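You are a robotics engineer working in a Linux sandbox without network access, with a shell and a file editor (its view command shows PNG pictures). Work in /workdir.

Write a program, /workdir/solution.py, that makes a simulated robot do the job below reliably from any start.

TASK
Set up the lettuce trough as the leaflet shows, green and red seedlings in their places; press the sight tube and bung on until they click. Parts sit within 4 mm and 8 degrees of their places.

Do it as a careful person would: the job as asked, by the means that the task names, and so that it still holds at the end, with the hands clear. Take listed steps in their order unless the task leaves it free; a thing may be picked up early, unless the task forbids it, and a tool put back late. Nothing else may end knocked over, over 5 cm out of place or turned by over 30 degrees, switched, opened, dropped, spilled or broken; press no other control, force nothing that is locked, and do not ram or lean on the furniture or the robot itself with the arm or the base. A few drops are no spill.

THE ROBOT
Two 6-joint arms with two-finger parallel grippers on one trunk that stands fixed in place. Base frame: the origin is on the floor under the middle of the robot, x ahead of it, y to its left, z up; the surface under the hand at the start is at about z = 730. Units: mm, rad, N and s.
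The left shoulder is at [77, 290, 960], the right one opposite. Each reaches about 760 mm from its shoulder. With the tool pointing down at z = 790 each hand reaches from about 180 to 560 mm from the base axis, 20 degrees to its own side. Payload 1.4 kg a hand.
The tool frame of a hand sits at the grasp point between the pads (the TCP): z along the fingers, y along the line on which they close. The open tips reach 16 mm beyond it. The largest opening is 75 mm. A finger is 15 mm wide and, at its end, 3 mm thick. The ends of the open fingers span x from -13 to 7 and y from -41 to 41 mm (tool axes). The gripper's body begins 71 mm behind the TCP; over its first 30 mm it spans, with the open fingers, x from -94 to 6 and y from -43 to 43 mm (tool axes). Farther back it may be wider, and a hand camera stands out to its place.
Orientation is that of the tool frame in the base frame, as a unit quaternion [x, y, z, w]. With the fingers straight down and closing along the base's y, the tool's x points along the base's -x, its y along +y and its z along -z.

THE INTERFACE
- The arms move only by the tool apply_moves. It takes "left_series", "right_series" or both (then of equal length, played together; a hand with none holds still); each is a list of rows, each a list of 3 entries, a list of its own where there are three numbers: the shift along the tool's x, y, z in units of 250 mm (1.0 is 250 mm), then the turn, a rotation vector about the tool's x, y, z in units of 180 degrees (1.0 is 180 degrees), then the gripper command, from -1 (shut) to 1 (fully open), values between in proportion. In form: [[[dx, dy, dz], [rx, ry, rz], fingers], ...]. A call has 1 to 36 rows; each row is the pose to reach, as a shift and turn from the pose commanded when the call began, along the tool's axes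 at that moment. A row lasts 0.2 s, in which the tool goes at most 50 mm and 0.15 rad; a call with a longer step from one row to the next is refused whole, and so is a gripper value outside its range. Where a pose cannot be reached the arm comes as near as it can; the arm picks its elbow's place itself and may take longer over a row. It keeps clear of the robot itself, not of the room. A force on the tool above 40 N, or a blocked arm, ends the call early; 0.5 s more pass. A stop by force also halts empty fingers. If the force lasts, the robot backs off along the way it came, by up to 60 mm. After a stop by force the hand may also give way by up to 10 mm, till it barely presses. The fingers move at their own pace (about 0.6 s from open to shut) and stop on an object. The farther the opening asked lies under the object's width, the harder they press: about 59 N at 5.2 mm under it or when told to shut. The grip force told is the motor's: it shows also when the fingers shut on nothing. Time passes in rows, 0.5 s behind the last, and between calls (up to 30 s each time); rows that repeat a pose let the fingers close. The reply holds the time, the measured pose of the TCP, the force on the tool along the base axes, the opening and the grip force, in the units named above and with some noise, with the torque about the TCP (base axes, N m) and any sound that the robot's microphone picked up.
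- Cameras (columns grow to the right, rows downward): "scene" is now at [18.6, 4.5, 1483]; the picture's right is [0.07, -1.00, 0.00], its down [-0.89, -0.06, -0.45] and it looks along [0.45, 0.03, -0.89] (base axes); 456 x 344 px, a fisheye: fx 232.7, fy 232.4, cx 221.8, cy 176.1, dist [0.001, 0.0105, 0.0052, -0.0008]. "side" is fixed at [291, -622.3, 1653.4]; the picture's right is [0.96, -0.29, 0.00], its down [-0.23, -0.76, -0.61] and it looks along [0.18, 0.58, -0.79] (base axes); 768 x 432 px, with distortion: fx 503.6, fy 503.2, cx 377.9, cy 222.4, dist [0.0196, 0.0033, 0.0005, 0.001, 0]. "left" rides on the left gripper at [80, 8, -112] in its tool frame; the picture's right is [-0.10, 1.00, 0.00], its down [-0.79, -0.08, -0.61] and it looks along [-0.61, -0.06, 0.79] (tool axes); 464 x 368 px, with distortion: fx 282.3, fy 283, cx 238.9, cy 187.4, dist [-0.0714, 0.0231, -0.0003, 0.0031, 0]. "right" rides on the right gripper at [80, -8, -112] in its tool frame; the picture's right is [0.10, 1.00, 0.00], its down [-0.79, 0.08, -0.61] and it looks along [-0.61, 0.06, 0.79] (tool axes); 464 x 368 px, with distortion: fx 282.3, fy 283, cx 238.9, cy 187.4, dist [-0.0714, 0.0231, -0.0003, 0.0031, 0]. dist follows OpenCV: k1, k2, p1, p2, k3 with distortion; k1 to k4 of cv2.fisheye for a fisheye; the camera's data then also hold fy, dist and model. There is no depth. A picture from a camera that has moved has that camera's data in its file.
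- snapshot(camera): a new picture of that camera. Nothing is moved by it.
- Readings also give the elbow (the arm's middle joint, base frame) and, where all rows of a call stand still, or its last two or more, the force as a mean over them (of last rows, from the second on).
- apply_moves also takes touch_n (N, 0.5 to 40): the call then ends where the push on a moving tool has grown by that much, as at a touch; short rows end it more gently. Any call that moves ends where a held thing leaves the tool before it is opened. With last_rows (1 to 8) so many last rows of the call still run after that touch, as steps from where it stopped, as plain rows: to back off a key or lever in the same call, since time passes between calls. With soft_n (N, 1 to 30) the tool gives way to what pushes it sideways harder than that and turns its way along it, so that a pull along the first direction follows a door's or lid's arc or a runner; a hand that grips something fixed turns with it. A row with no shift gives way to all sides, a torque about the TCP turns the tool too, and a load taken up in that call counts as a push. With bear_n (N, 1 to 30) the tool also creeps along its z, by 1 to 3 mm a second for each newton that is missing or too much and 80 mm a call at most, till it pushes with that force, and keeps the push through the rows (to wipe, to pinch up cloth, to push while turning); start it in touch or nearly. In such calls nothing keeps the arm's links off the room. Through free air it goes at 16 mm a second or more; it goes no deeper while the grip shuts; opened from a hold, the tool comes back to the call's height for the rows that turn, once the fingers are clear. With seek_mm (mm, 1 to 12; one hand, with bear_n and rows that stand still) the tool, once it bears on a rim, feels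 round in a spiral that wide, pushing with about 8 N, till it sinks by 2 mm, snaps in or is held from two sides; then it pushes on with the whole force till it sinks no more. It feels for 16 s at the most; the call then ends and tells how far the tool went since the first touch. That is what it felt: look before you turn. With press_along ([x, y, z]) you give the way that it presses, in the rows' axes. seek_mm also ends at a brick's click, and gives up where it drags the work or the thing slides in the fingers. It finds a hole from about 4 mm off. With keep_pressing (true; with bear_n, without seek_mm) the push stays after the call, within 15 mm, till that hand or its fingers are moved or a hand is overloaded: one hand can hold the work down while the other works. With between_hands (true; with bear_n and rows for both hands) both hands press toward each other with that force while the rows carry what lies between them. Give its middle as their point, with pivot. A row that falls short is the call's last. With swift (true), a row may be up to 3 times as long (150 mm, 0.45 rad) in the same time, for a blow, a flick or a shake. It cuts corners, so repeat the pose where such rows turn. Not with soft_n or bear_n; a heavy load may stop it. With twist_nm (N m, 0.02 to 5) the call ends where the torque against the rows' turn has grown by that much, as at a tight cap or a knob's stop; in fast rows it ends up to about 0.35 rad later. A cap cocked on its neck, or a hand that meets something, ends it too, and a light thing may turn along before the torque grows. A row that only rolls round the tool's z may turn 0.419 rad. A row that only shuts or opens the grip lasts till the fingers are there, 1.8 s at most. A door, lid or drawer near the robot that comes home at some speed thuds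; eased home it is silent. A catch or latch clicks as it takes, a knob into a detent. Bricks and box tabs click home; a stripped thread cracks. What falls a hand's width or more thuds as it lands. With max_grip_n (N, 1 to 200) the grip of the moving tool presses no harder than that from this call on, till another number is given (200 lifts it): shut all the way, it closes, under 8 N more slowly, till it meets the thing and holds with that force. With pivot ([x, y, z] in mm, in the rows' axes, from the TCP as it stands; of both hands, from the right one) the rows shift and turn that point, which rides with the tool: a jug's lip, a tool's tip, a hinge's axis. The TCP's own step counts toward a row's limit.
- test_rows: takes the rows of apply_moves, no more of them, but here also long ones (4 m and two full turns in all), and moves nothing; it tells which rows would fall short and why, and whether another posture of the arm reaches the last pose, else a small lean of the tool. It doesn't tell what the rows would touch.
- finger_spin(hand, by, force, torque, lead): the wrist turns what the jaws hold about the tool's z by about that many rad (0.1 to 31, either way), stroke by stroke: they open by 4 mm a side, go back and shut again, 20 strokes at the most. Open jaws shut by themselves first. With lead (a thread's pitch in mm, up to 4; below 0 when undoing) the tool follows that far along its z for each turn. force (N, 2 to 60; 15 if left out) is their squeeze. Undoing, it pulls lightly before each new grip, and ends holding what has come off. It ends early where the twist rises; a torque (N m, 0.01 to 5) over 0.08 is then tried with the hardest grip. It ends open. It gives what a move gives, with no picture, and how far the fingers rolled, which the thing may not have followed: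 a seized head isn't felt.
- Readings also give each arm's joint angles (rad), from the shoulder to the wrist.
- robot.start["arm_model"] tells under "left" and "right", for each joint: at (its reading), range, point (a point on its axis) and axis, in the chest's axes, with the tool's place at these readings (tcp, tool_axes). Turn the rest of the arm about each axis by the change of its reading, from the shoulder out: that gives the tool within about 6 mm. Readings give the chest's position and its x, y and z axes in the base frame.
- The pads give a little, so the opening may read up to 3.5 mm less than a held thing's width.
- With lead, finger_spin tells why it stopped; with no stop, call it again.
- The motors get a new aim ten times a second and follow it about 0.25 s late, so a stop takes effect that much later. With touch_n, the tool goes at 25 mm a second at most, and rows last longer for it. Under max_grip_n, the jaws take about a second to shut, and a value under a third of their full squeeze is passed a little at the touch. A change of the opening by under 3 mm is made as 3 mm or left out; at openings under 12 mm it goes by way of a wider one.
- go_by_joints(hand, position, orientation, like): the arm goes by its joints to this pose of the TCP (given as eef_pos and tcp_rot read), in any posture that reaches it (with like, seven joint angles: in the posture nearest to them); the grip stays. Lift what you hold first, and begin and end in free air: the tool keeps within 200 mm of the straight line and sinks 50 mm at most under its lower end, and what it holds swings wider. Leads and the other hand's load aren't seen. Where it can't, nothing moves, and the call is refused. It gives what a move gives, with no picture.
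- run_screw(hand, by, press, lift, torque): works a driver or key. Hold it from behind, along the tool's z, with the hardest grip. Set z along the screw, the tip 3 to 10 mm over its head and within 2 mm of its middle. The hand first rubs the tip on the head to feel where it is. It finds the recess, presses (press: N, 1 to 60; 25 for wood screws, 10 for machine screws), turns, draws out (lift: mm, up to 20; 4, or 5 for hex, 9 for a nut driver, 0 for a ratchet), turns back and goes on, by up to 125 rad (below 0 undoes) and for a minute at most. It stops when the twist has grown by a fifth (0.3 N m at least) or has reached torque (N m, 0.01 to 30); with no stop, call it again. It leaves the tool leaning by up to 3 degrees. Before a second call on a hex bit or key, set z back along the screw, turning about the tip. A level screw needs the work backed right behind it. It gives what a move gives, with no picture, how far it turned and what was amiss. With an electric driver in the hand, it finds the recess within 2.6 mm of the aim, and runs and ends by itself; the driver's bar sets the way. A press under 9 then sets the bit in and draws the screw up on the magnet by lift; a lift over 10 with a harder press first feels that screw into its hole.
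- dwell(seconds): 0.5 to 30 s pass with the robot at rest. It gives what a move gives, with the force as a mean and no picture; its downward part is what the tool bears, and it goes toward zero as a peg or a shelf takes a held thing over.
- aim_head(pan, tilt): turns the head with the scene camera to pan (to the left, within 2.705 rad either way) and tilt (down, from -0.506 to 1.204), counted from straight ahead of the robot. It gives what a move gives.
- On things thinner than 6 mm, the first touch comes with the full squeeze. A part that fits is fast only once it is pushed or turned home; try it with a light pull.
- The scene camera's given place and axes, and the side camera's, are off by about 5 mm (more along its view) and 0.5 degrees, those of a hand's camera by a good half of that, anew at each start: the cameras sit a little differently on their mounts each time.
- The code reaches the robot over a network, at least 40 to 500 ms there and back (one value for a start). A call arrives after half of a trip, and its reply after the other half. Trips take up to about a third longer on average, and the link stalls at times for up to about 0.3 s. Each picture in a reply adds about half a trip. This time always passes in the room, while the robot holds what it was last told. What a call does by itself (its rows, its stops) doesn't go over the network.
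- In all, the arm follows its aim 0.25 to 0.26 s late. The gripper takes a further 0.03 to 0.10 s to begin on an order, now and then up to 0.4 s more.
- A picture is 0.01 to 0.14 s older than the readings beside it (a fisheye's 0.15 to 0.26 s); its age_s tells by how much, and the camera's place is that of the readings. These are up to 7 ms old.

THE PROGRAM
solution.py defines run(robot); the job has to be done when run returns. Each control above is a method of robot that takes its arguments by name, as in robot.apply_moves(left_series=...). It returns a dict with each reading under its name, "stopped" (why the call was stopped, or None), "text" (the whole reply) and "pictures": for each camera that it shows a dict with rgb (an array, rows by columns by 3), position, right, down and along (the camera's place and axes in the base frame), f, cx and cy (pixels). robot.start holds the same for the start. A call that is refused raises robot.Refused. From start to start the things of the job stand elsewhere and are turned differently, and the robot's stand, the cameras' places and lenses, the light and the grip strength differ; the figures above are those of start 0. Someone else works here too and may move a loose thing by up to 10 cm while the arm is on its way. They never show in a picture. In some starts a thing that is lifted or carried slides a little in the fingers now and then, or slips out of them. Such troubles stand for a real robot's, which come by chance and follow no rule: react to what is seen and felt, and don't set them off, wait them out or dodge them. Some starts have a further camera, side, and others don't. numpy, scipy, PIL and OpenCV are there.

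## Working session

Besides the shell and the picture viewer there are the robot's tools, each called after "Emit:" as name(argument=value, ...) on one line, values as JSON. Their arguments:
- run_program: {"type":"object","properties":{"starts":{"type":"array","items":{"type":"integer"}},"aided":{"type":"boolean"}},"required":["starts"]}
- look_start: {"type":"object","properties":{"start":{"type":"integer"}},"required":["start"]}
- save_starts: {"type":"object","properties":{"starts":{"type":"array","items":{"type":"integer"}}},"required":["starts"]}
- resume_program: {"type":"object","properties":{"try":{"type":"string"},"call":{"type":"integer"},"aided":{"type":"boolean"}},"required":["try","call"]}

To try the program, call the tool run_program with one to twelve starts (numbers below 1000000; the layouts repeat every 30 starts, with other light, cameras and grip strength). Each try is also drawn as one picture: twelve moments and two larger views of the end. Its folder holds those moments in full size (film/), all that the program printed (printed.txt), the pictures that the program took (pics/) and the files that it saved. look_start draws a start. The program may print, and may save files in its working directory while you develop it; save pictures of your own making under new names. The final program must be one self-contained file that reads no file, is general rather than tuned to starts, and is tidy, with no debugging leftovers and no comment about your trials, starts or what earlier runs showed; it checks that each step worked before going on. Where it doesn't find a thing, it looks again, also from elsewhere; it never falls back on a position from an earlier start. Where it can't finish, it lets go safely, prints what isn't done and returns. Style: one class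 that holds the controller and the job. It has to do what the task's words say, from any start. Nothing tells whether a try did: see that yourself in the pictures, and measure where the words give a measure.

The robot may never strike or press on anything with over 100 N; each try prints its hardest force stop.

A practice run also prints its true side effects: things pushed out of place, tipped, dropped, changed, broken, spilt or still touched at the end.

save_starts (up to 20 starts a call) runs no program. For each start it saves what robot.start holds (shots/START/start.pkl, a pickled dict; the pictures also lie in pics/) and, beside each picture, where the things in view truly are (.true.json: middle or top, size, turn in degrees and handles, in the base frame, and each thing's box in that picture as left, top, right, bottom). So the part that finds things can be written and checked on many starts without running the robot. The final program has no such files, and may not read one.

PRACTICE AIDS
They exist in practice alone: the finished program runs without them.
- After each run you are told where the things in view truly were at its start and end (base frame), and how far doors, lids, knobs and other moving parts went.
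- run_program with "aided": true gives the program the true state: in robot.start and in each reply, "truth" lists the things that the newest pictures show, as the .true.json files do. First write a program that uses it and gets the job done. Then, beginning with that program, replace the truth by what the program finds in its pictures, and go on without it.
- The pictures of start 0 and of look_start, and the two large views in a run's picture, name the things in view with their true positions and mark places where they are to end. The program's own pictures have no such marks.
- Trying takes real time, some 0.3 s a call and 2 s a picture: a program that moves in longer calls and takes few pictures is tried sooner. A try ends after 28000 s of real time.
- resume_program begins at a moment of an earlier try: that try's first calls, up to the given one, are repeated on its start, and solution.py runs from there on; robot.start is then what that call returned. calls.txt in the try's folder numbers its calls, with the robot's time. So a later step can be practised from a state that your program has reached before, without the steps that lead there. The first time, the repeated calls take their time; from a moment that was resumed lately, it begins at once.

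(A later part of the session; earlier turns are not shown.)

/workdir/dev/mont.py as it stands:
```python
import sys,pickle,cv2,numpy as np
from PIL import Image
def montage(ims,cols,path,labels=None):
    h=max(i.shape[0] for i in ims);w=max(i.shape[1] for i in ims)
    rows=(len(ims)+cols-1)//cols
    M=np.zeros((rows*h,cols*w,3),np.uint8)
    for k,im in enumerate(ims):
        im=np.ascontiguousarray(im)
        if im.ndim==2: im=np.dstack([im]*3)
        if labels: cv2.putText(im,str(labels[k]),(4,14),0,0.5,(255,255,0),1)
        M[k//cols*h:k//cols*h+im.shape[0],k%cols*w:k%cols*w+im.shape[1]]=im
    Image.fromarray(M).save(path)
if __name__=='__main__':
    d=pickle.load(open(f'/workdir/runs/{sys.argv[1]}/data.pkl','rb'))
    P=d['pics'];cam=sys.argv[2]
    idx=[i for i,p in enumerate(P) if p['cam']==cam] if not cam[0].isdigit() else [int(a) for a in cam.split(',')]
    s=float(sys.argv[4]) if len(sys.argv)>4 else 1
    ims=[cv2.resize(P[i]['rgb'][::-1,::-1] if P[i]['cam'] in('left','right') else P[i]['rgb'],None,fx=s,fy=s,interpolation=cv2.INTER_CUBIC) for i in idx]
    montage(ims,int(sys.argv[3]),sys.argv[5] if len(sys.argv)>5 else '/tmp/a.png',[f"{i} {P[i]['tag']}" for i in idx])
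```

```bash
cd /workdir/dev; cat src/00_head* src/50_job*
```

```text
"""Sets up the lettuce trough: float, lid, net cups, seedlings, bung and sight tube.

One Kalman filter holds the places of all things together with the errors of both arms and of the
cameras. Every picture corrects it by matching the outlines of the parts. Units: mm, rad, N.
"""
from contextlib import suppress
from itertools import product
from types import SimpleNamespace as Record

import cv2
import numpy as np
from scipy.spatial import ConvexHull
from scipy.spatial.transform import Rotation

# The robot. Lists run over the six joints that turn, from the shoulder to the wrist.
TABLE_HEIGHT = 730.0
JOINTS = [0, 1, 3, 4, 5, 6]
STIFFNESS = np.array([80.0, 80.0, 80.0, 10.0, 10.0, 10.0]) * 1000   # N mm per rad
FRICTION = np.array([7.5, 24.0, 15.0, 15.0, 12.0, 11.0]) / 1000     # first guess of a moving joint's lag
RUN_UP = np.array([8.0, 16.0, 14.0, 16.0, 12.0, 12.0]) / 1000       # shortest stroke that ends cleanly
DRIFT = np.array([2.0, 3.0, 3.0, 4.0, 4.0, 4.0]) / 1000             # a reading's error that changes with posture
MID_POSTURE = np.array([0.0, 0.8, 1.3, 0.5, 1.57, 0.0])
STRAIGHTEST_ELBOW, EASY_ELBOW = 0.55, 1.1
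TURNS = np.radians([0, 12, -12, 24, -24, 36, -36, 50, -50])   # of a hand, away from its arm's line
SIDE_TILTS = np.radians([44, 48, 38, -32, -28, -36, -24, 30, 20, 10, 0, -10, -17])   # of a hand on a lying part
# Looking down on these points, to the left and to the right, covers all that the hands reach.
SEARCH_POINTS = [(590, 270), (470, 300), (420, 420), (510, 100), (300, 270), (300, 80)]
WIDEST = 75.0
FINGERTIP, PAD = np.array([6.0, 0.0, 15.0]), np.array([0.0, 0.0, 10.0])
# Cuts through a finger: z, x of its far edge and its thickness. Its near edge is at x = 7.
FINGER = np.array([[15, -3.5, 2.8], [5, -13, 4.5], [-13, -25, 7.3], [-38, -42, 18], [-54, -44, 25], [-64, -44, 25]])
# The fingers' outlines as the right hand's camera sees them, y counted from the pad.
FINGER_OUTLINES = {
    1: [[7.4, 24.3, -63.5], [6.2, 25.5, -54.6], [6.8, 7.4, -12.9], [6.6, 2.8, 14.1], [6.2, 0.2, 14.5],
        [-3.4, 0, 14], [-12.9, 0, 5], [-28.2, 0, -17.1], [-42.3, 0, -38.5]],
    -1: [[-38.1, 0, -36], [-27.7, 0, -17.4], [-13.9, 0, 5.2], [-3.5, 0, 14.8], [6.4, 0, 14.4],
         [6.4, -2.6, 14.2], [7.1, -7.1, -13.5], [7, -22.2, -49.6], [7, -22.9, -54.4], [5.9, -23.7, -71]]}

# The kit. The frame of a part lies in the middle of its foot; trough and lid have the fittings at -y.
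MAT_THICKNESS = 9.0
RIM_HEIGHT, LID_SEAT, FLOOR_HEIGHT, RING_HEIGHT = 66.5, 61.5, 4.0, 14.5
PLATE_BOTTOM, PLATE_TOP, SPIGOT_TOP = 6.0, 10.0, 17.0
CUP_SHOULDER, CUP_FLOOR, CUP_TOP = 33.0, 2.0, 44.0
BUNG_SHOULDER, TUBE_SEAT = 7.5, 11.0
CUP_HOLES = [(x, y) for x in (44.0, -44.0) for y in (108.0, 30.0, -48.0)]
FILL_HOLE, SPIGOT = (-30.0, -118.0), (30.0, -118.0)
PLANTING = ["red", "green", "red", "green", "red", "green"]   # the leaflet's view from above, as CUP_HOLES
# Taking: the fingertips hover, then go to the height bite, give or take play; there the part has that width.
# The grip is a force; without one the part is soft and only just pinched.
# Placing: with its foot at entry above the seat, and within tolerance of its axis, a part meets its opening.
# It is let go at release above the seat, or at most drop higher. Fallen over, its axis leans by lying.
FIELDS = "count height radius weight hover bite play width grip entry tolerance release drop lying".split()
PARTS = {kind: Record(**dict(zip(FIELDS, values))) for kind, values in {
    "float": (1, 88, 13, 0.1, 45, 62, 7, 6, 40, 10.5, 2.0, 0, 6, 1.57),
    "lid": (1, 33, 82, 2.6, 62, 15, 6, 70, 200, 27, 2.0, 0, 2, None),
    "cup": (6, 44, 25, 0.1, 35, 29, 4.5, 50, 10, 33, 3.5, 7, 7, 1.35),
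    "seedling": (6, 77, 16, 0.1, 58, 34, 4, 32, None, 42, 3.5, 15, 6, 1.5),
    "bung": (1, 20, 18, 0.1, 35, 11, 2, 36, 200, 7.5, 1.8, 0, 4.5, None),
    "tube": (1, 45, 13, 0.1, 40, 22, 6, 25, 45, 7, 1.8, 0, 4.5, 1.57)}.items()}
# Holds on a lying part: how far along it, the width there, and the closing line's turn from straight across.
# The first serves to stand the part up, the others only to fetch it nearer.
LYING_HOLDS = {"seedling": [(41, 32, 0)], "cup": [(36, 50, 0)], "tube": [(29, 25, 0), (22.5, 45, np.pi / 2)],
               "float": [(69, 6, 0), (16, 26, 0)] + [(60, 6, turn) for turn in (0.4, -0.4, 0.8, -0.8)]}
SMALL_PARTS = ("seedling", "cup", "bung", "float", "tube")
PRESSES = [(6, 12), (17,), (21,), (25, 29, 33, 33)]   # N, row by row; each group is followed by listening

# Colours as (brightness, red - green, blue - green) of log values, relative to the mat.
WHITE, BLACK, SOIL = (0.35, 0.16, -0.05), (-1.2, 0.09, 0.02), (-1.15, 0.38, -0.31)
ORANGE, BLUE, SCARLET = (-0.15, 0.58, -0.9), (-0.18, -0.28, 0.5), (-0.64, 1.0, -0.08)
SLATE = (-0.55, 0.02, 0.12)
LEAVES = {"red": (-1.2, 0.7, -0.08), "green": (-0.9, -0.22, -0.8)}
# Mixes of red, green and blue in which a part stands out from what lies behind it.
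LIGHTER, DARKER = (0.34, 0.33, 0.33), (-0.34, -0.33, -0.33)
REDDER, BLUER, YELLOWER = (1.0, -0.5, -0.5), (-0.7, -0.3, 1.0), (0.7, 0.0, -0.7)
BROWNER, PURPLER = (0.2, -0.5, -0.7), (0.25, -2.0, 1.55)
WARMER, COOLER = (1.5, -0.7, -0.3), (-1.5, 0.6, 0.9)


    # ---- Finding, taking and placing

    def survey(self):
        """Looks with the head for the large things and for parts not yet seen; if need be, it is aimed elsewhere."""
        for arm in (self.left, self.right):
            self.park(arm)
        for pan, tilt in ((0, 0.95), (0.3, 0.8), (-0.3, 1.1)):
            self.note(self.robot.aim_head(pan=pan, tilt=tilt))
            view = self.look(self.head)
            self.spot_large(view)
            if not (self.mat.lost or self.trough.lost or self.lid.lost):
                break
        for kind in SMALL_PARTS:
            if not self.has_seen(kind) and self.head.mat_tone is not None:
                self.adopt_parts(view, kind, self.guess_parts(view, kind), 0.5)

    def overlook(self, point, turn):
        """Looks down on a point with a hand's camera, as steeply as its arm allows and turned off the arm's line."""
        arm, other = self.arms_for(point - [0, 100, 0])
        yaw = self.bearing(arm, point) + turn
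        point = np.clip(self.support(point)[1] + rot([0, 0, yaw]) @ [50, 0, 0], [330, -420, 0], [680, 420, np.inf])
        places = [self.viewpoint(arm, point, 330, slope, yaw) for slope in (1.25, 1.1, 0.95, 0.8)]
        self.park(other)
        arm.opening = WIDEST
        self.travel(arm, next((place for place in places if self.reaches(arm, place)), places[-1]))
        return self.look(arm.camera)

    def calibrate(self):
        """Shows each hand's camera many things at once, so that a moved thing isn't taken for an error of the arm."""
        for arm in (self.left, self.right):
            self.spread[arm.joint_errors[0], arm.joint_errors[0]] += 0.02 ** 2
            for ahead, turn in ((0, -0.3), (70, 0.1)):
                self.overlook(carry(self.place(self.trough), [ahead, arm.sign * 190, 0]), arm.sign * turn)

    def search(self, everywhere):
        """Looks for what is newly lost: for parts where they were last seen and, if asked, all over the table."""
        if self.mat.lost or self.trough.lost or self.lid.lost:
            self.survey()
            if not self.trough.lost:
                self.calibrate()
        if everywhere:
            self.glance = -self.glance
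        for kind in SMALL_PARTS:
            wanted = [thing for thing in self.all_of(kind) if thing.lost and not thing.sought]
            points = [self.place(thing)[:3, 3] + [ahead, 0, 0] for ahead in (10, 70) for thing in wanted if thing.seen]
            if everywhere or not self.has_seen(kind):
                points += [np.array([x, sign * y, 0]) for x, y in SEARCH_POINTS for sign in (-1, 1)]
            for number, point in enumerate(points):
                if self.trough.lost:
                    return
                if any(thing.lost for thing in wanted):
                    self.search_at(point, kind, self.glance * (-1) ** number)
            for thing in wanted:
                thing.sought = not self.trough.lost

    def search_at(self, point, kind, glance):
        """Looks round a point with a hand's camera; what a picture suggests is checked from the other side."""
        view = self.overlook(point, glance)
        for turn in (-glance, glance):
            guesses = self.guess_parts(view, kind)
            if not guesses:
                return
            view = self.overlook(guesses[0][1][:3, 3], turn)
            if self.adopt_parts(view, kind, self.sweep(view, kind, guesses, 4, 1), 0.25):
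                return

    def holds(self, arm, kind, place, tilt):
        """Places of the hand that hold a part standing at this place, the most natural first."""
        point = carry(place, [0, 0, PARTS[kind].bite])
        yaws = [heading(place)] if kind == "lid" else self.bearing(arm, point) + TURNS
        return [pose(point - hand_axes(yaw, tilt) @ FINGERTIP, hand_axes(yaw, tilt)) for yaw in yaws]

    def roomiest(self, arm, places, opening, obstacles, lift):
        """Of the places that the hand reaches, also lifted, the one with most room and a bent elbow: (merit, place)."""
        best, balls = (-100, None), hand_cloud(opening)
        for rank, place in enumerate(places):
            merit = min(self.clearance(obstacles, balls, place), 14) - 0.6 * rank
            if merit > best[0]:
                joints = [self.joints_for(arm, raised(place, up), MID_POSTURE) for up in (0, lift)]
                if joints[0] is not None and joints[1] is not None:
                    merit -= 12 * max(EASY_ELBOW - joints[0][2], 0)
                    best = max(best, (merit, place), key=lambda pair: pair[0])
        return best

    def plan_hold(self, arm, thing, seat):
        """The place of the hand, in the part's frame, that suits both where it stands and its seat."""
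        part, obstacles, best = PARTS[thing.kind], self.obstacles(thing), (-12, None)
        for tilt in np.radians(np.arange(20, 61, 3)):
            cost = 6 * tilt + 40 * max(tilt - 0.8, 0)
            merit, hold = self.roomiest(arm, self.holds(arm, thing.kind, self.place(thing), tilt),
                                        min(part.width + 24, WIDEST), obstacles, part.hover)
            if merit - cost > best[0]:
                merit = min(merit, self.roomiest(arm, self.holds(arm, thing.kind, seat, tilt),
                                                 part.width + 10, obstacles, 50)[0])
                if merit - cost > best[0]:
                    best = merit - cost, inverse(self.place(thing)) @ hold
        return best[1]

    def offset(self, arm, goal):
        """How far the hand is from goal: ahead, sideways and up."""
        return rot([0, 0, -heading(goal)]) @ (self.place(arm)[:3, 3] - goal[:3, 3])

    def close_in(self, arm, thing, hold, cameras):
        """Brings the open fingers round a part, looking on the way. False if the hold has to be planned anew."""
        part, planned = PARTS[thing.kind], self.place(thing)
        narrow, play = arm.opening - arm.span < 16, 2.5 if self.fallen(thing) else part.play
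        self.travel(arm, raised(planned @ hold, part.hover))
        for ease in np.arange(0, 2, 0.2):
            for camera in cameras:
                self.look(camera, thing if ease == 0 else None)
            goal = self.place(thing) @ hold
            if thing.lost or apart(planned, self.place(thing))[0] > 15 or \
                    apart(self.tool_at(arm, self.within_reach(arm, goal, arm.joints)), goal)[0] > 6:
                return False
            ahead, aside, up = self.offset(arm, goal)
            if max(abs(ahead) - 3, abs(aside) - 3.5, abs(up) - play) < ease:
                return True
            if not narrow:
                self.settle(arm, goal)
            elif up < 12 or up > 35 and abs(aside) < 1.2 + ease / 2:
                self.slide(arm, goal)
            else:
                self.settle(arm, raised(goal, part.hover))
        return False

    def grips(self, arm):
        return arm.squeeze > 1 and max(arm.span - 6, 2) < arm.width < arm.span + 4

    def grip(self, arm, part):
        """Closes the fingers on a part; on a soft one from just outside, by the shortest stroke that they make."""
        if part.grip:
            self.set_fingers(arm, 0, part.grip)
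        else:
            self.set_fingers(arm, arm.span + 0.8)
            for _ in range(2):
                if not self.grips(arm):
                    self.set_fingers(arm, arm.width - 2.5)
        return self.grips(arm)

    def fetch(self, arm, thing, hold, span, cameras, colour=None):
        """Takes a part, span wide at that hold, and lifts it a little. False if it isn't in the hand after that."""
        opening = arm.opening = min(span + 24, WIDEST)
        arm.span = span
        if not self.close_in(arm, thing, hold, cameras) or self.unlike(thing, colour) > 0:
            return False
        if not self.grip(arm, PARTS[thing.kind]):
            self.set_fingers(arm, opening)
            self.lose(thing)
            return False
        hand, place = self.place(arm), self.place(thing)
        aside = carry(inverse(hand) @ place @ hold, FINGERTIP)[1]
        place = pose(-aside * hand[:3, 1]) @ place
        self.assume(thing, arm, place, [1.2, 0.5, 1.2, 0.012, 0.03, 0.012], inverse(place) @ hand)
        arm.held, arm.hold, arm.origin = thing, hold, place
        self.slide(arm, raised(hand, 30), 8, np.zeros(3) if thing is self.lid else None)
        return self.still_held(arm, cameras)

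    def still_held(self, arm, cameras):
        thing = arm.held
        for camera in cameras:
            self.look(camera)
        if self.grips(arm):
            return True
        print(f"the {thing.kind} has slipped out of the {arm.side} hand")
        self.assume(thing, self.table, self.place(thing), [0] * 6)
        self.lose(thing)
        arm.held = None
        return False

    def hand_for(self, arm, seat, yaw=None):
        """The place of the hand that puts what it holds on seat; a round part is turned so that the hand has that yaw.

        A part that has come to lean in the fingers is righted as far as the arm's reach allows.
        """
        hold = inverse(self.place(arm.held)) @ self.place(arm)
        turned = seat @ pose(axes=rot([0, 0, 0 if yaw is None else yaw - heading(seat @ hold)]))
        places = [turned @ pose(axes=between(np.eye(4), arm.hold @ inverse(hold), share)[:3, :3]) @ hold
                  for share in (0, 0.25, 0.5, 0.75, 1)]
        return next((place for place in places if self.reaches(arm, place)), places[0])

    def choose_yaw(self, arm, place):
        yaws = self.bearing(arm, place[:3, 3]) + TURNS
        places = [self.hand_for(arm, place, yaw) for yaw in yaws]
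        best = self.roomiest(arm, places, arm.width + 10, self.obstacles(), 40)[1]
        return heading(places[0] if best is None else best)

    def seat_place(self, seat, height=0.0):
        return self.place(seat.parent) @ pose(seat.spot + [0, 0, height])

    def misfit(self, thing, seat):
        """How far a part's foot is beside and above its seat, and how much it leans."""
        there = inverse(self.seat_place(seat)) @ self.place(thing)
        return np.hypot(*there[:2, 3]), there[2, 3], lean(there)

    def rub_in(self, arm, seat, yaw):
        """Spirals the held part in on its seat under a light push, so that it drops in where it fits."""
        height, path = self.misfit(arm.held, seat)[1] - 1, [arm.joints]
        for share in np.linspace(0, 1, 33):
            reach, angle = 5.5 * min(0.5 + 8 * share, 1.1 * (1 - share)), 8 * np.pi * share
            place = self.seat_place(seat, height) @ pose([reach * np.cos(angle), reach * np.sin(angle), 0])
            path.append(self.within_reach(arm, self.hand_for(arm, place, yaw), path[-1]))
        self.follow(arm, path[1:], np.array([0, 0, -2.0]))

    def lower(self, arm, seat, yaw, cameras):
        """Lines the held part up and lowers it into its opening. False if it doesn't get in, or fell."""
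        part, last, tries = PARTS[seat.kind], None, 0
        for _ in range(14):
            if not self.still_held(arm, cameras) or self.trough.lost:
                return False
            beside, above, _ = self.misfit(arm.held, seat)
            # A part that is let go above its seat is held so that the fingertips stay clear of the opening.
            bite = carry(inverse(self.place(arm.held)) @ self.place(arm), FINGERTIP)[2]
            release = part.release and part.release + part.bite - bite
            if beside < 5 and -5 < above - release < part.drop:
                return True
            inside = beside < 5 and above < part.entry - 3.5
            if last == "down" and not part.release and above < part.entry + 4:
                last = "rub"
                self.rub_in(arm, seat, yaw)
            elif inside and (last, seat.kind) != ("rub", "lid") or last in (None, "over") and \
                    beside < part.tolerance + 0.3 * tries and above < part.entry + 16:
                last, tries = "down", 0
                self.slide(arm, self.hand_for(arm, self.seat_place(seat, release), yaw), 7, np.zeros(3))
            else:
                last, tries = "over", tries + 1
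                self.settle(arm, self.hand_for(arm, self.seat_place(seat, part.entry + 7), yaw))
        return False

    def press_home(self, arm):
        """Pushes the held part straight down, harder and harder, till it clicks."""
        joints, force, self.snapped = arm.joints, 0, False
        tool, points, axes = forward(arm, joints)
        give = np.cross(axes, carry(tool, FINGERTIP) - points) @ [0, 0, -1] / STIFFNESS
        for forces in PRESSES:
            force = forces[-1] * self.send(arm, [forward(arm, joints + give * force)[0] for force in forces], np.inf)
            if self.snapped or not force:
                break
        if force:
            self.send(arm, [forward(arm, joints + give * force)[0] for force in np.linspace(force, 0, 6)[1:]])
        return self.snapped

    def let_go(self, arm, thing, parent, place, sigmas):
        """Opens the fingers and lifts the hand clear; the part is then expected at this place, riding on parent."""
        part, arm.held, thing.lost = PARTS[thing.kind], None, False
        self.set_fingers(arm, min(arm.span + 13, WIDEST), part.grip or 200)
        self.assume(thing, parent, place, sigmas)
        self.slide(arm, raised(self.place(arm), part.height - part.bite + 18))
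        arm.opening = min(arm.span + 30, WIDEST)

    def put_down(self, arm, place):
        """Sets the held part down on the table at this place."""
        thing, goal = arm.held, place @ arm.hold
        self.travel(arm, raised(goal, 30))
        if self.still_held(arm, [arm.camera]):
            self.settle(arm, raised(goal, 1))
            support = self.table if thing is self.lid else self.support(place[:3, 3])[0]
            self.let_go(arm, thing, support, place, [0] * 6)
            self.unsettle(thing)

    # ---- Standing up a part that has fallen over

    def shifts(self, arm, ways, start, targets, obstacles, margin):
        """Each hold, its span and a target by which the arm can move a lying part, with that margin to all else."""
        def fits(hand):
            return self.clearance(obstacles, balls, hand) > margin and \
                all(self.reaches(arm, raised(hand, up), 0.12) for up in (0, 60))

        for along, span, turn in ways:
            balls, point = hand_cloud(min(span + 24, WIDEST)), carry(start, [0, 0, along])
            for tilt, yaw in product(SIDE_TILTS, heading(start) + turn + np.array([0, np.pi])):
                hand = pose(point - hand_axes(yaw, tilt) @ PAD, hand_axes(yaw, tilt))
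                if fits(hand):
                    hold = inverse(start) @ hand
                    yield from ((hold, span, target) for target in targets if fits(target @ hold))

    def plan_righting(self, arm, thing):
        """A hold on a fallen part and a free place where it then stands, or else lies so that it can be stood up."""
        obstacles, start, ways = self.obstacles(thing), self.place(thing), LYING_HOLDS[thing.kind]
        spots = lattice((-230, -115, -75, -35, 5), arm.sign * np.array([220, 270, 320]), [0])
        spots = np.array([self.support(spot)[1] for spot in carry(self.place(self.mat), spots)])
        room = np.min([outside(piece, carry(into, spots + [0, 0, 20]))
                       for into, piece in self.obstacles(thing, self.mat)], axis=0)
        spots = spots[np.argsort(0.3 * abs(spots[:, 0] - 470) - np.minimum(room, 130))[:4]]
        upright, lying = ([resting(thing.form, spot, self.bearing(arm, spot) + turn, pitch)
                           for spot in spots for turn in np.radians(np.arange(0, 360, 30))]
                          for pitch in (0, PARTS[thing.kind].lying))
        for margin in (12, 5):
            plan = next(self.shifts(arm, ways[:1], start, upright, obstacles, margin), None)
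            if plan is None and any(self.shifts(arm, ways, start, [start], obstacles, margin)):
                handy = [place for place in lying if any(self.shifts(arm, ways[:1], place, upright, obstacles, margin))]
                plan = next(self.shifts(arm, ways, start, handy, obstacles, margin), None)
            if plan:
                return plan
        return None

    def stand_up(self, thing):
        """One attempt to stand a fallen part up, or to bring it nearer to that. False if there is no way."""
        arm, other = self.arms_for(self.place(thing)[:3, 3] - [0, 100, 0])
        plan = self.plan_righting(arm, thing)
        if plan:
            print(f"picking up a fallen {thing.kind}")
            hold, span, target = plan
            self.park(other)
            if self.fetch(arm, thing, hold, span, [arm.camera]):
                self.put_down(arm, target)
        return bool(plan)

    # ---- The job

    def unlike(self, thing, colour):
        """How much more a seedling's leaves have looked like another colour than this one."""
        return max(thing.votes.values()) - thing.votes[colour] if colour else 0

    def advance(self, seat):
        """Works on a seat with the handiest loose part, standing and near ones first. False if none can be taken."""
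        loose = [thing for thing in self.all_of(seat.kind)
                 if not thing.lost and not thing.seated and self.unlike(thing, seat.colour) < 0.5]
        loose.sort(key=lambda thing: (self.unlike(thing, seat.colour), self.fallen(thing),
                                      self.misfit(thing, seat)[0] > 30, np.hypot(*self.place(thing)[:2, 3])))
        for thing in loose:
            try:
                if not (self.stand_up(thing) if self.fallen(thing) else self.install(seat, thing)):
                    continue
            except (RuntimeError, self.robot.Refused) as trouble:
                print(f"trouble with a {seat.kind}: {trouble}")
            self.put_back()
            seat.tries += 1
            if not seat.thing:
                print(f"the {seat.kind} needs another attempt")
                if seat.tries % 4 == 0:
                    self.calibrate()
            return True
        return False

    def put_back(self):
        """Returns what a hand still holds to where it was taken from."""
        for arm in (self.left, self.right):
            if arm.held:
                self.put_down(arm, arm.origin)

    def shows_seated(self, view, thing, seat):
        """Whether a picture shows the part in its seat. Of a planted seedling only the leaves show."""
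        if seat.colour:
            return self.leaf_colours(view, thing).get(seat.colour, 0) > 0.22
        (count, match), (beside, above, tilt) = self.evidence(view.parts, thing), self.misfit(thing, seat)
        return count >= 8 and match > 0.5 and max(beside, abs(above)) < 5 and tilt < 0.13

    def sits_well(self, thing, seat, cameras):
        """Looks whether a part that was let go is in its seat; if that doesn't show, once more from above."""
        if seat.colour:
            thing.form = self.shapes["planted"]
        views = [self.look(camera) for camera in cameras]
        return any(self.shows_seated(view, thing, seat) for view in views) or not thing.lost and any(
            self.shows_seated(self.overlook(self.seat_place(seat)[:3, 3], turn), thing, seat) for turn in (0, 0.4))

    def float_stands(self, cameras):
        """Whether the float's stem shows over the spigot of the lowered lid. If not, the float's step is open again."""
        steps, seat = np.arange(-4, 5, 2), self.seats[0]
        for view in map(self.look, cameras):
            points = carry(self.place(self.lid), lattice(steps, steps, (4, 7, 10)) + [*SPIGOT, SPIGOT_TOP])
            if view.camera.mat_tone is not None and (likeness(self.tones(view, points), SCARLET) > 0.4).mean() > 0.08:
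                return True
        self.lose(seat.thing)
        seat.thing = None
        return False

    def install(self, seat, thing):
        """One attempt to put a standing part in a seat. False if neither hand has a way to do it."""
        for arm in self.arms_for(self.place(thing)[:3, 3]):
            hold = self.plan_hold(arm, thing, self.seat_place(seat, PARTS[seat.kind].release))
            if hold is not None:
                self.transfer(seat, thing, arm, hold)
                return True
        return False

    def transfer(self, seat, thing, arm, hold):
        """Takes a part to its seat and checks it there; one that doesn't go in is kept in the hand."""
        part, other, cameras = PARTS[seat.kind], self.left if arm is self.right else self.right, [arm.camera]
        if thing is self.lid:
            other.opening, cameras = WIDEST, [other.camera, arm.camera]
            corner = carry(self.place(self.trough), [20, other.sign * 110, 70])
            self.travel(other, self.viewpoint(other, corner, 280, 0.6, -0.7 * other.sign))
        else:
            self.park(other)
        self.fetch(arm, thing, hold, part.width, cameras, seat.colour)
        for _ in range(3):
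            if not arm.held or self.trough.lost:
                return
            yaw = None if thing is self.lid else self.choose_yaw(arm, self.seat_place(seat, part.release))
            self.travel(arm, self.hand_for(arm, self.seat_place(seat, max(part.entry + 12, 30)), yaw))
            needs_click = seat.kind in ("bung", "tube")
            home = self.lower(arm, seat, yaw, cameras) and (not needs_click or self.press_home(arm))
            if home and thing is self.lid and not self.float_stands(cameras):
                return
            # A part that has slipped out right over its seat may well have dropped into it.
            if home or not arm.held and self.misfit(thing, seat)[0] < 12:
                sigmas = [1, 1, 1, 0.02, 0.02, 0]
                if thing is self.lid:
                    sigmas = [0.7, 0.7, 0.4, 0.003, 0.003, 0.004]
                    self.loosen(self.trough, [1.5, 1.5, 0, 0, 0, 0.008])
                self.let_go(arm, thing, seat.parent, self.seat_place(seat), sigmas)
                if self.sits_well(thing, seat, cameras) and (home or not needs_click):
                    seat.thing, thing.seated = thing, True
                elif seat.colour:
                    self.lose(thing)

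    def work(self):
        """Fills the seats in the leaflet's order; within one step, a seat that nothing can be done for waits."""
        self.wake()
        self.search(True)
        idle = dict.fromkeys(PARTS, 0)
        while empty := [seat for seat in self.seats if not seat.thing]:
            kind = empty[0].kind
            self.search(False)
            seats = [seat for seat in empty if seat.kind == kind and seat.tries < 12]
            if self.trough.lost or not any(self.advance(seat) for seat in seats):
                idle[kind] += 1
                if idle[kind] > 2:
                    return
                for thing in self.all_of(kind):
                    if not thing.seated:
                        self.lose(thing)
                self.search(True)

    def clear_hands(self):
        for arm in (self.left, self.right):
            if arm.held:
                self.set_fingers(arm, WIDEST)
                arm.held = None
            self.park(arm)

    def run(self):
        for stage in (self.work, self.put_back, self.clear_hands):
            try:
                stage()
            except (RuntimeError, self.robot.Refused) as trouble:
                print("stopped:", trouble)
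        missing = [f"{seat.colour} {seat.kind}" if seat.colour else seat.kind for seat in self.seats if not seat.thing]
        print("not done: " + ", ".join(missing) if missing else "the trough is set up")
```

```bash
cd /workdir/dev; cat src/30_vision* src/40_move*
```

```text
    # ---- Seeing

    def take(self, camera):
        picture = self.robot.snapshot(camera=camera.name)["pictures"][camera.name]
        if camera.parent:
            arm = camera.parent
            arm.joints = backward(arm, given_pose(picture) @ inverse(camera.base), arm.joints)[0]
        else:
            camera.base = given_pose(picture)
        for arm in (self.left, self.right):
            self.let_drift(arm)
            for finger in arm.fingers:
                finger.base = pose([0, finger.sign * arm.width / 2, 0])
        image = picture["rgb"].astype(np.float32)
        logs = np.log(cv2.GaussianBlur(image, (0, 0), 0.6) + 8)
        return Record(camera=camera, picture=picture, image=image, logs=logs)

    def screens(self, view):
        """All that can hide something: bodies with their inverse poses, and balls that cover the arms."""
        bodies, balls = self.known(), []
        for arm in (self.left, self.right):
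            bodies += [*arm.fingers, arm.palm]
            if arm is not view.camera.parent:
                tool, joints = self.place(arm), forward(arm, arm.joints)[1]
                chain = np.vstack([joints[1:], carry(tool, [-44, 0, -90])])
                balls += [[*point, 62] for a, b in zip(chain, chain[1:]) for point in np.linspace(a, b, 6)]
                balls += [[*carry(tool, [x, 0, -120]), 26] for x in (10, 35, 60, 88)]
        return [(body, inverse(self.place(body))) for body in bodies], np.array(balls)

    def in_sight(self, view, points, screens, spared=(), support=None, dark=False):
        camera = self.place(view.camera)
        eye, (bodies, balls) = camera[:3, 3], screens
        seen = framed(view.picture, carry(inverse(camera), points))
        rays, offsets = unit(points - eye), balls[:, :3] - eye
        along = rays @ offsets.T
        seen &= ~(((offsets ** 2).sum(1) - along ** 2 < balls[:, 3] ** 2) & (along > 0)
                  & (along < np.linalg.norm(points - eye, axis=1)[:, None])).any(1)
        for body, into in bodies:
            if body not in spared and seen.any():
                origin, targets = carry(into, eye), carry(into, points[seen])
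                covered = np.zeros(len(targets), bool)
                for piece in body.form.solids:
                    if not piece.hollow:
                        grow = 1 + np.linalg.norm(piece.centre - origin) / view.picture["f"]
                        beyond = 500 if dark and body.form.dark else -1 - grow
                        covered |= crossed(piece, origin, targets, grow * (body is not support), beyond)
                seen[seen] = ~covered
        return seen

    def own_edges(self, view, form, place, gap):
        """The outline of a shape, without what its own pieces hide or back."""
        eye = carry(inverse(place), self.place(view.camera)[:3, 3])
        edges = outline(form, eye, gap / view.picture["f"])
        if edges is None or form.lines:
            return edges
        if form is self.shapes["trough"] and view.camera is not self.head:
            # Its foot lies in shadow, and on the near side the mat's edge is easily taken for it.
            foot = edges.points[:, 2] < 3
            edges.weights[foot] *= np.where(edges.points[foot, 0] < -74, 0.03, 0.5)
        keep = np.ones(len(edges.points), bool)
        for index, piece in enumerate(form.solids):
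            if not piece.hollow:
                others = edges.pieces != index
                backs = piece.cue is not None or not (form.rims or piece.clear)
                keep[others] &= ~crossed(piece, eye, edges.points[others], -0.3, 100 if backs else -9)
        return subset(edges, keep)

    def visible_edges(self, view, bodies):
        screens, found = self.screens(view), []
        for body in bodies:
            place = self.place(body)
            edges = self.own_edges(view, body.form, place, 2.5 if view.camera is self.head else 4.5)
            if edges is not None:
                spared = [*body.parent.fingers, body.parent.palm] if body.kind == "finger" else [body]
                points = carry(place, edges.points)
                edges = subset(edges, self.in_sight(view, points, screens, spared, body.parent, body.form.dark))
            if edges is not None and len(edges.points) >= 4:
                found.append((body, edges))
        return found

    def draw(self, view, place, edges):
        """Where edge points fall in the picture, and the outward normals there."""
        into = inverse(self.place(view.camera)) @ place
        pixels = project(view.picture, carry(into, edges.points))
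        along = unit(project(view.picture, carry(into, edges.points + 0.1 * edges.tangents)) - pixels)
        return pixels, along[:, ::-1] * [1, -1]

    def linearise(self, view, found):
        """For each body: its edges' pixels and normals, how they move with it, and how it moves with the unknowns."""
        camera, camera_motions = self.frame(view.camera)
        into, parts = inverse(camera), []
        for body, edges in found:
            place, motions = self.frame(body)
            points = carry(place, edges.points)
            centre, local = points.mean(0), carry(into, points)
            pixels = project(view.picture, local)
            along = unit(project(view.picture, local + 0.1 * edges.tangents @ (into @ place)[:3, :3].T) - pixels)
            shifts = np.stack([100 * (project(view.picture, local + 0.01 * axis) - pixels)
                               for axis in camera[:3, :3]], -1)
            slopes = np.concatenate([shifts, np.cross((points - centre)[:, None], shifts)], -1)
            parts.append(Record(body=body, edges=edges, pixels=pixels, normals=along[:, ::-1] * [1, -1], slopes=slopes,
                                motions=twists(pose(-centre)) @ (motions - camera_motions)))
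        return parts

    def rough_guesses(self, view, found):
        """Searches the four ways in which the picture is least certain; gives the best few states."""
        parts = self.linearise(view, found)
        values, vectors = np.linalg.eigh(self.spread)
        root = vectors * np.sqrt(np.maximum(values, 0))
        columns = [np.concatenate(column) for column in zip(*[
            (part.pixels, part.normals, part.edges.cues, part.edges.weights, part.slopes @ (part.motions @ root))
            for part in parts])]
        pixels, normals, cues, weights, flow = (column[::1 + len(column) // 250] for column in columns)
        _, sizes, ways = np.linalg.svd(flow.reshape(-1, len(root)) / np.sqrt(len(pixels)), full_matrices=False)
        if sizes[0] < 1.5:
            return [self.state.copy()]
        sizes, ways = sizes[:4] + 1e-6, ways[:4]
        stride = max(1.5, (np.prod(np.maximum(6 * sizes, 4)) / 100000) ** 0.25)
        grid = lattice(*[np.arange(-count, count + 1) for count in 3 * sizes // stride]) * stride / sizes
        grid, flow = grid[np.linalg.norm(grid, axis=1) < 3.4], flow @ ways.T
        scores = np.concatenate([
            contrast(view, pixels + np.einsum("nij,hj->hni", flow, block), normals, cues, max(2, stride)) @ weights
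            for block in np.array_split(grid, 1 + len(grid) // 2000)]) / weights.sum() - 0.008 * (grid ** 2).sum(1)
        guesses = []
        while len(guesses) < 3 and scores.max() > -1:
            best = grid[scores.argmax()]
            scores[np.linalg.norm((grid - best) * sizes, axis=1) < 2.5 * stride] = -1
            guesses.append(self.state + root @ (best @ ways))
        return guesses

    def refine(self, view, bodies, prior):
        """Iterated Kalman update from the present state; gives the new spread and each body's part in it."""
        spread, parts = self.spread, []
        for number, limit in enumerate((7, 5, 3, 2, 2)):
            if number in (0, 2):
                found = self.visible_edges(view, bodies)
            parts = self.linearise(view, found)
            if not parts:
                break
            motions = np.vstack([part.motions for part in parts])
            reach_out = self.spread @ motions.T
            doubt = motions @ reach_out
            moved = (motions @ (self.state - prior)).reshape(-1, 6)
            for k, part in enumerate(parts):
                part.rows = np.einsum("ni,nij->nj", part.normals, part.slopes)
                sigma = np.sqrt(abs(((part.rows @ doubt[6 * k:6 * k + 6, 6 * k:6 * k + 6]) * part.rows).sum(1)))
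                part.reach = np.clip(1.5 + 3 * sigma, 2, limit)
                part.misses, strength = find_edges(view, part.pixels, part.normals, part.edges.cues, part.reach)
                part.trust = np.clip(strength / 0.1, 0, 1) * (strength > 0.03)
                part.wanted = part.misses + part.rows @ moved[k]
            for sharpness in (1.0, 0.5, 0.35, 0.3):
                knowledge, pull = np.zeros_like(doubt), np.zeros(len(doubt))
                for k, part in enumerate(parts):
                    weights = part.trust * part.edges.weights / (1 + (part.misses / part.reach / sharpness) ** 2) ** 2
                    weights = weights / (0.25 * part.reach) ** 2
                    # The true outline may be shifted a little, and blur makes it look wider or narrower.
                    rows = np.c_[part.rows, np.ones(len(weights))]
                    square, slack = rows.T @ (rows * weights[:, None]), part.body.form.slack
                    easing = np.linalg.inv(np.eye(7) + square * np.square([slack] * 3 + [0.002] * 3 + [0.3]))
                    knowledge[6 * k:6 * k + 6, 6 * k:6 * k + 6] = (easing @ square)[:6, :6]
                    pull[6 * k:6 * k + 6] = (easing @ rows.T @ (weights * part.wanted))[:6]
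                gain = reach_out @ np.linalg.inv(np.eye(len(doubt)) + knowledge @ doubt)
                self.state = prior + gain @ pull
                for part in parts:
                    part.misses = part.wanted - part.rows @ (part.motions @ (self.state - prior))
            spread = self.spread - gain @ knowledge @ reach_out.T
        for part in parts:
            part.matched = (part.trust > 0) & (abs(part.misses) < 1.3)
            # A hole counts as much as a long side, which would also fit if the thing were shifted along it.
            sizes = np.bincount(part.edges.pieces)[part.edges.pieces]
            part.match = np.average(part.matched, weights=part.edges.weights / np.maximum(sizes, 15))
        return (spread + spread.T) / 2, parts

    def align(self, view, bodies):
        """Corrects the filter by the outlines of these bodies, and gives each one's part in that."""
        found, prior, best = self.visible_edges(view, bodies), self.state.copy(), None
        if not found:
            return []
        for guess in self.rough_guesses(view, found):
            self.state = guess
            spread, parts = self.refine(view, bodies, prior)
            match = np.concatenate([np.full(len(part.matched), part.match) for part in parts] + [[0]]).mean()
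            if best is None or match > best[0] + 0.03:
                best = match, self.state, spread, parts
            if match > 0.7:
                break
        _, self.state, self.spread, parts = best
        return parts

    def tones(self, view, points):
        """The colours at these points, relative to the mat's."""
        pixels = project(view.picture, carry(inverse(self.place(view.camera)), points))
        return tone(sample(view.logs, pixels)) - view.camera.mat_tone

    def learn_light(self, view):
        if self.mat.lost or self.trough.lost:
            return
        points = carry(self.place(self.mat), lattice(np.linspace(-155, 155, 14), np.linspace(-415, 415, 34), [0]))
        points = points[(abs(carry(inverse(self.place(self.trough)), points)[:, :2]) > [85, 155]).any(1)]
        points = points[self.in_sight(view, points, self.screens(view))]
        if len(points) >= (4 if view.camera.mat_tone is None else 25):
            view.camera.mat_tone = np.zeros(3)
            view.camera.mat_tone = np.median(self.tones(view, points), axis=0)

    def colour_match(self, view, form, edges, place, shifts=np.zeros((1, 3))):
        """For each shift and edge point, how well the colour inside that point fits; nan where it has none."""
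        fits, eye = np.full((len(shifts), len(edges.points)), np.nan), inverse(place) @ self.place(view.camera)[:, 3]
        for index, piece in enumerate(form.solids):
            mine, shows = edges.pieces == index, piece.colour is not None and (piece.faces[piece.bare] @ eye < 0).all()
            if shows and mine.any() and view.camera.mat_tone is not None:
                inner = carry(place, edges.points[mine] + 0.5 * (piece.centre - edges.points[mine]))
                fits[:, mine] = likeness(self.tones(view, inner + shifts[:, None]), piece.colour)
        return fits

    def sweep(self, view, kind, starts, half, stride):
        """Slides a shape's outline over a square about each (score, place); gives the same, rated and best first."""
        form, screens, results = self.shapes[kind], self.screens(view), []
        steps = np.arange(-half, half + 0.1, stride)
        shifts, into = lattice(steps, steps, [0]), inverse(self.place(view.camera))
        for earlier, place in starts:
            edges = self.own_edges(view, form, place, 2.0 if not form.rims else 8.0)
            seen = np.zeros(1) if edges is None else self.in_sight(view, carry(place, edges.points), screens)
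            if seen.mean() < 0.35 or not (form.rims or seen[edges.pieces == 0].any()):
                continue
            edges = subset(edges, seen)
            pixels = project(view.picture, carry(into, carry(place, edges.points) + shifts[:, None]))
            scores = contrast(view, pixels, self.draw(view, place, edges)[1], edges.cues) @ edges.weights
            scores *= seen.mean() ** 0.25 / edges.weights.sum()
            fits = self.colour_match(view, form, edges, place, shifts)
            if not np.isnan(fits).all():
                scores *= np.sqrt(np.nanmean(fits, axis=1))
            results.append((earlier * scores.max(), pose(shifts[scores.argmax()]) @ place))
        return sorted(results, key=lambda result: -result[0])

    # ---- Moving

    def note(self, reply):
        self.reading = reply
        self.snapped |= any(line.startswith("heard") and ("snap" in line or "click" in line)
                            for line in reply["text"].splitlines())
        for arm in (self.left, self.right):
            axes = Rotation.from_quat(reply[arm.side + "_tcp_rot"]).as_matrix()
            rough = np.array(reply[arm.side + "_joint angles"])[JOINTS]
            arm.joints = backward(arm, pose(reply[arm.side + "_eef_pos"], axes), rough)[0]
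            arm.width, arm.squeeze = reply[arm.side + "_gripper_width"], reply[arm.side + "_grasp_force"]

    def send(self, arm, commands, give=40, **options):
        """Runs through commanded tool poses, one a row where the steps allow.

        False if the call was stopped, or if the hand ends farther than give (mm) from its command.
        """
        poses = []
        for start, end in zip([arm.command] + commands, commands):
            distance, angle = apart(start, end)
            count = 1 + int(max(distance / 48, angle / 0.145))
            poses += [between(start, end, (k + 1) / count) for k in range(count)]
        while poses:
            steps = [inverse(arm.command) @ place for place in poses[:36]]
            rows = [[(step[:3, 3] / 250).tolist(), (rotvec(step[:3, :3]) / np.pi).tolist(),
                     2 * arm.opening / WIDEST - 1] for step in steps]
            self.note(self.robot.apply_moves(**{arm.side + "_series": rows}, **options))
            if self.reading["stopped"]:
                for either in (self.left, self.right):
                    either.command = forward(either, either.joints)[0]
                return False
            arm.command, poses = poses[len(steps) - 1], poses[36:]
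            if apart(arm.command, forward(arm, arm.joints)[0])[0] > give:
                self.go_by_joints(arm, raised(forward(arm, arm.joints)[0], 15))
                return False
        return True

    def go_by_joints(self, arm, command):
        """Goes to a pose given outright, so that the commanded pose is known afterwards."""
        self.note(self.robot.go_by_joints(hand=arm.side, position=command[:3, 3].tolist(),
                                          orientation=Rotation.from_matrix(command[:3, :3]).as_quat().tolist(),
                                          like=list(self.reading[arm.side + "_joint angles"])))
        arm.command = command

    def joints_for(self, arm, place, near, spare=0.05):
        """The readings at which the hand truly is at this place, or None unless each joint has that much to spare."""
        goal = inverse(self.foot(arm)) @ place @ inverse(nudge(self.state[arm.tool_errors]))
        true, miss = backward(arm, goal, near)
        joints = true - (self.joint_terms(arm, near, np.zeros(6)) * self.state[arm.joint_errors]).sum(0)
        joints = true - (self.joint_terms(arm, joints, np.zeros(6)) * self.state[arm.joint_errors]).sum(0)
        inside = (joints > arm.lowest + spare).all() and (joints < arm.highest - spare).all()
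        return joints if miss < 0.5 and inside and joints[2] > STRAIGHTEST_ELBOW else None

    def tool_at(self, arm, joints):
        """Where the hand truly is at these readings."""
        true = joints + (self.joint_terms(arm, joints, np.zeros(6)) * self.state[arm.joint_errors]).sum(0)
        return self.foot(arm) @ forward(arm, true)[0] @ nudge(self.state[arm.tool_errors])

    def reaches(self, arm, place, spare=0.05):
        return self.joints_for(arm, place, MID_POSTURE, spare) is not None

    def within_reach(self, arm, place, near):
        """The joints for this place, which is drawn toward the shoulder as far as it takes to reach it."""
        inward = 4 * unit((arm.points[1] - place[:3, 3]) * [1, 1, 0])
        for steps in range(40):
            joints = self.joints_for(arm, pose(steps * inward) @ place, near)
            if joints is not None:
                return joints
        raise RuntimeError(f"the {arm.side} hand can't reach {place[:3, 3].round()}")

    def follow(self, arm, path, push=None, **options):
        """Moves through joint readings. The commands lead by what friction takes, and ease off at the end.

        A push (N) is a force that the hand keeps up on the way; without one, the lags are learnt from the result.
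        """
        anchor, lead, stroke, idle, commands = arm.joints, np.zeros(6), np.zeros(6), np.zeros(6), []
        middle, half = arm.lag.mean(0), (arm.lag[1] - arm.lag[0]) / 2
        force = np.array([0, 0, PARTS[arm.held.kind].weight if arm.held else 0]) + (0 if push is None else push)
        for joints in path:
            step = np.where(abs(joints - anchor) > 0.002, joints - anchor, 0)
            stroke = np.where((step != 0) & (step * lead <= 0), 0, stroke) + abs(step)
            lead, idle = np.where(step != 0, np.sign(step), lead), np.where(step != 0, 0, idle + 1)
            anchor = anchor + step
            tool, points, axes = forward(arm, joints)
            rest = joints + middle + np.cross(axes, carry(tool, FINGERTIP) - points) @ force / STIFFNESS
            commands.append(rest + lead * half)
        arm.way = np.where(lead == 0, arm.way, lead)
        if not self.send(arm, [forward(arm, joints)[0] for joints in commands + commands[-1:] * 2 + [rest]], **options):
            return False
        if push is None:
            clean, slots = (stroke > 0.9 * RUN_UP) & (idle < 2), ((lead > 0).astype(int), np.arange(6))
            arm.strokes[slots] += clean
            miss = np.clip(path[-1] - arm.joints, -0.015, 0.015)
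            arm.lag[slots] += clean * miss / np.minimum(arm.strokes[slots] + 3, 12)
        return True

    def settle(self, arm, goal):
        """Comes down on a place exactly: each joint that has to move ends on a stroke too long to stick in."""
        height = np.clip(self.place(arm)[2, 3] - goal[2, 3], 14, 70)
        above = self.within_reach(arm, raised(goal, height), arm.joints)
        end = self.within_reach(arm, goal, arm.joints)
        sinks, backlash = abs(end - above) > 0.004, self.state[arm.joint_errors[3]]
        way = np.sign(np.where(sinks, end - above, end - arm.joints))
        right = ~sinks & (abs(end - arm.way * backlash - arm.joints) < 0.0012)
        end = np.where(right, arm.joints, end - way * backlash)
        start = np.where(right, end, end - way * np.maximum(abs(end - above), RUN_UP))
        path = [(arm.joints + start) / 2, start, start] + list(np.linspace(start, end, 3 + int(height / 14))[1:])
        return self.follow(arm, path)

    def slide(self, arm, goal, pace=12.0, push=None):
        """Moves the hand straight to a place, by pace (mm) a row."""
        start, path = self.place(arm), [arm.joints]
        count = 1 + int(apart(start, goal)[0] / pace)
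        for k in range(count):
            path.append(self.within_reach(arm, between(start, goal, (k + 1) / count), path[-1]))
        way = np.where(abs(path[-1] - arm.joints) > 0.004, np.sign(path[-1] - arm.joints), arm.way)
        return self.follow(arm, [joints - way * self.state[arm.joint_errors[3]] for joints in path[1:]], push)

    def obstacles(self, *spared):
        return [(inverse(self.place(thing)), piece) for thing in self.known() if thing not in spared
                and not thing.parent.side for piece in thing.form.solids if thing is self.mat or not piece.hollow]

    def clearance(self, obstacles, balls, place):
        """The least gap between balls that ride with a place and the bare table or the obstacles."""
        points = carry(place, balls[:, :3])
        gap = (points[:, 2] - balls[:, 3]).min() - self.place(self.table)[2, 3] + MAT_THICKNESS
        for into, piece in obstacles:
            if gap < 0:
                break
            local = carry(into, points)
            near = np.linalg.norm(local - piece.centre, axis=1) - balls[:, 3] < piece.radius + 25
            if near.any():
                gap = min(gap, (outside(piece, local[near]) - balls[near, 3]).min())
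        return gap

    def route(self, arm, goal, margin):
        """Joints for a way up, across at the lowest height that is clear of everything, and down to goal."""
        start, obstacles, balls = self.place(arm), self.obstacles(), hand_cloud(max(arm.opening, arm.width))
        balls[:, 3] = np.maximum(balls[:, 3], 0)
        if arm.held:
            points = lattice(np.linspace(-82, 82, 15), np.linspace(-152, 152, 27), [0]) if arm.held is self.lid \
                else np.vstack([piece.points[::2] for piece in arm.held.form.solids])
            points = carry(inverse(start) @ self.place(arm.held), points)
            balls = np.vstack([balls, np.c_[points, np.zeros(len(points))]])
        for level in min(start[2, 3], goal[2, 3]) + np.arange(0, 200, 10):
            rise, fall = self.climb(arm, start, arm.joints, level), self.climb(arm, goal, MID_POSTURE, level)
            ends = [self.tool_at(arm, joints[-1]) for joints in (rise, fall)]
            (distance, angle), turns = apart(*ends), abs(fall[-1] - rise[-1])
            # The links swing on when shoulder and elbow brake hard, so these speed up and slow down gently.
            count = 3 + int(max(distance / 26, angle / 0.08, turns.max() / 0.11, 18 * np.sqrt(turns[:3].max())))
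            shares = (1 - np.cos(np.linspace(0, np.pi, count))) / 2
            across = [rise[-1] + share * (fall[-1] - rise[-1]) for share in shares]
            if all(self.clearance(obstacles, balls, self.tool_at(arm, joints)) > margin for joints in across):
                break
        return rise[1:] + across + fall[::-1]

    def climb(self, arm, place, near, level):
        """Joints from a place straight up to a level, or as high as the arm gets."""
        height, path = max(level - place[2, 3], 0), [self.within_reach(arm, place, near)]
        with suppress(RuntimeError):
            for up in np.linspace(0, height, 2 + int(height / 20))[1:]:
                path.append(self.within_reach(arm, raised(place, up), path[-1]))
        return path

    def travel(self, arm, goal):
        """Goes to a place; after a stop, by a higher way. It ends early where the part in the hand is gone."""
        for margin in np.array([30, 40, 55, 55]) + 100 * (self.trough.lost or self.lid.lost):
            arrived = self.follow(arm, self.route(arm, goal, margin))
            if arrived or arm.held and not self.grips(arm):
                return
        raise RuntimeError(f"the way of the {arm.side} hand is blocked")

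    def set_fingers(self, arm, opening, grip=200):
        arm.opening = opening
        return self.send(arm, [arm.command] * 2, max_grip_n=grip)

    def arms_for(self, point):
        """Both arms, first the one that is better placed for this point."""
        return (self.left, self.right) if point[1] > -100 else (self.right, self.left)

    def bearing(self, arm, point):
        return np.arctan2(*(point[:2] - arm.points[0, :2])[::-1])

    def viewpoint(self, arm, point, distance, slope, yaw=None):
        """The place of the hand from which its camera sees a point just below the fingertips."""
        axes = hand_axes(self.bearing(arm, point) if yaw is None else yaw, 1.1 - slope)
        return pose(point - axes @ (arm.camera.base[:3, 3] + distance * np.array([-0.45, 0, 0.89])), axes)

    def rest_place(self, arm):
        return pose([260, arm.sign * 450, self.place(self.table)[2, 3] + 240], hand_axes(0, 0))

    def park(self, arm):
        if apart(self.place(arm), self.rest_place(arm))[0] > 60:
            self.travel(arm, self.rest_place(arm))

    def wake(self):
        """Takes both hands out of the head's view."""
        for arm in (self.left, self.right):
            self.go_by_joints(arm, self.rest_place(arm))
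            self.look(arm.camera)
```

```bash
cd /workdir; ls runs/071_start3005 | head -20; cat runs/071_start3005/printed.txt | head -20; ls runs/071_start3005/pics | wc -l; ls runs/071_start3005/film; cat dev/pics.py; sed -n 1,400p runs/071_start3005/calls.txt | awk 'NR>255' | cut -c1-140 | head -70
```

```text
calls.txt
film
film.png
pics
printed.txt
solution.py
the tube needs another attempt
picking up a fallen tube
the tube needs another attempt
picking up a fallen tube
the tube needs another attempt
the tube needs another attempt
the tube needs another attempt
the tube needs another attempt
not done: tube
558
00_0s.png
01_53s.png
02_102s.png
03_162s.png
04_244s.png
05_345s.png
06_543s.png
07_747s.png
08_969s.png
09_1137s.png
10_1343s.png
11_1524s.png
"""montage of an unaided try's pictures by call number: pics.py RUN from to [step]"""
import glob,sys,numpy as np
from PIL import Image
from mont import montage
d=glob.glob('/workdir/runs/'+sys.argv[1]+'*')[0]
calls=[l.split() for l in open(d+'/calls.txt') if l.split()[0].isdigit()]
fs=[f for f in sorted(glob.glob(d+'/pics/*.png')) if not f.split('/')[-1].startswith('000')]
P=[(int(c[0]),c[1],f) for c,f in zip([c for c in calls if c[3]=='snapshot'],fs) if int(sys.argv[2])<=int(c[0])<=int(sys.argv[3])][::int((sys.argv+[1])[4])][:20]
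w=280 if len(P)>12 else 348
ims=[np.array(Image.open(f).convert('RGB').rotate(0 if 'scene' in f else 180).resize((w,w*368//464),Image.LANCZOS)) for _,_,f in P]
montage(ims,1400//w,'/tmp/a.png',['%d %s'%p[:2] for p in P])
256 519.4 s apply_moves
257 521.9 s apply_moves
258 522.0 s snapshot
259 528.9 s apply_moves
260 535.0 s apply_moves
261 535.1 s snapshot
262 538.2 s apply_moves
263 538.3 s snapshot
264 541.0 s apply_moves
265 541.1 s snapshot
266 542.6 s apply_moves
267 544.6 s apply_moves
268 544.8 s snapshot
269 552.6 s apply_moves
270 552.7 s snapshot
271 555.4 s apply_moves
272 555.6 s snapshot
273 557.7 s apply_moves
274 557.9 s snapshot
275 559.1 s apply_moves
276 560.2 s apply_moves
277 561.1 s apply_moves
278 562.7 s apply_moves
279 564.8 s apply_moves
280 566.7 s apply_moves
281 567.0 s snapshot
282 574.7 s apply_moves
283 580.6 s apply_moves
284 580.7 s snapshot
285 585.1 s apply_moves
286 585.3 s snapshot
287 596.5 s apply_moves
288 596.6 s snapshot
289 604.9 s apply_moves
290 605.0 s snapshot
291 608.1 s apply_moves
292 608.3 s snapshot
293 611.2 s apply_moves
294 611.3 s snapshot
295 614.1 s apply_moves
296 616.2 s apply_moves
297 616.4 s snapshot
298 623.9 s apply_moves
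299 624.0 s snapshot
300 626.9 s apply_moves
301 628.1 s apply_moves
302 630.2 s apply_moves
303 634.8 s apply_moves
304 634.9 s snapshot
305 637.9 s apply_moves
306 638.0 s snapshot
307 640.1 s apply_moves
308 642.1 s apply_moves
309 642.3 s snapshot
310 650.5 s apply_moves
311 651.9 s apply_moves
312 652.1 s snapshot
313 654.9 s apply_moves
314 656.2 s apply_moves
315 658.2 s apply_moves
316 664.3 s apply_moves
317 664.5 s snapshot
318 667.6 s apply_moves
319 667.8 s snapshot
320 670.1 s apply_moves
321 672.2 s apply_moves
322 672.4 s snapshot
323 679.6 s apply_moves
324 679.7 s snapshot
325 682.4 s apply_moves
```

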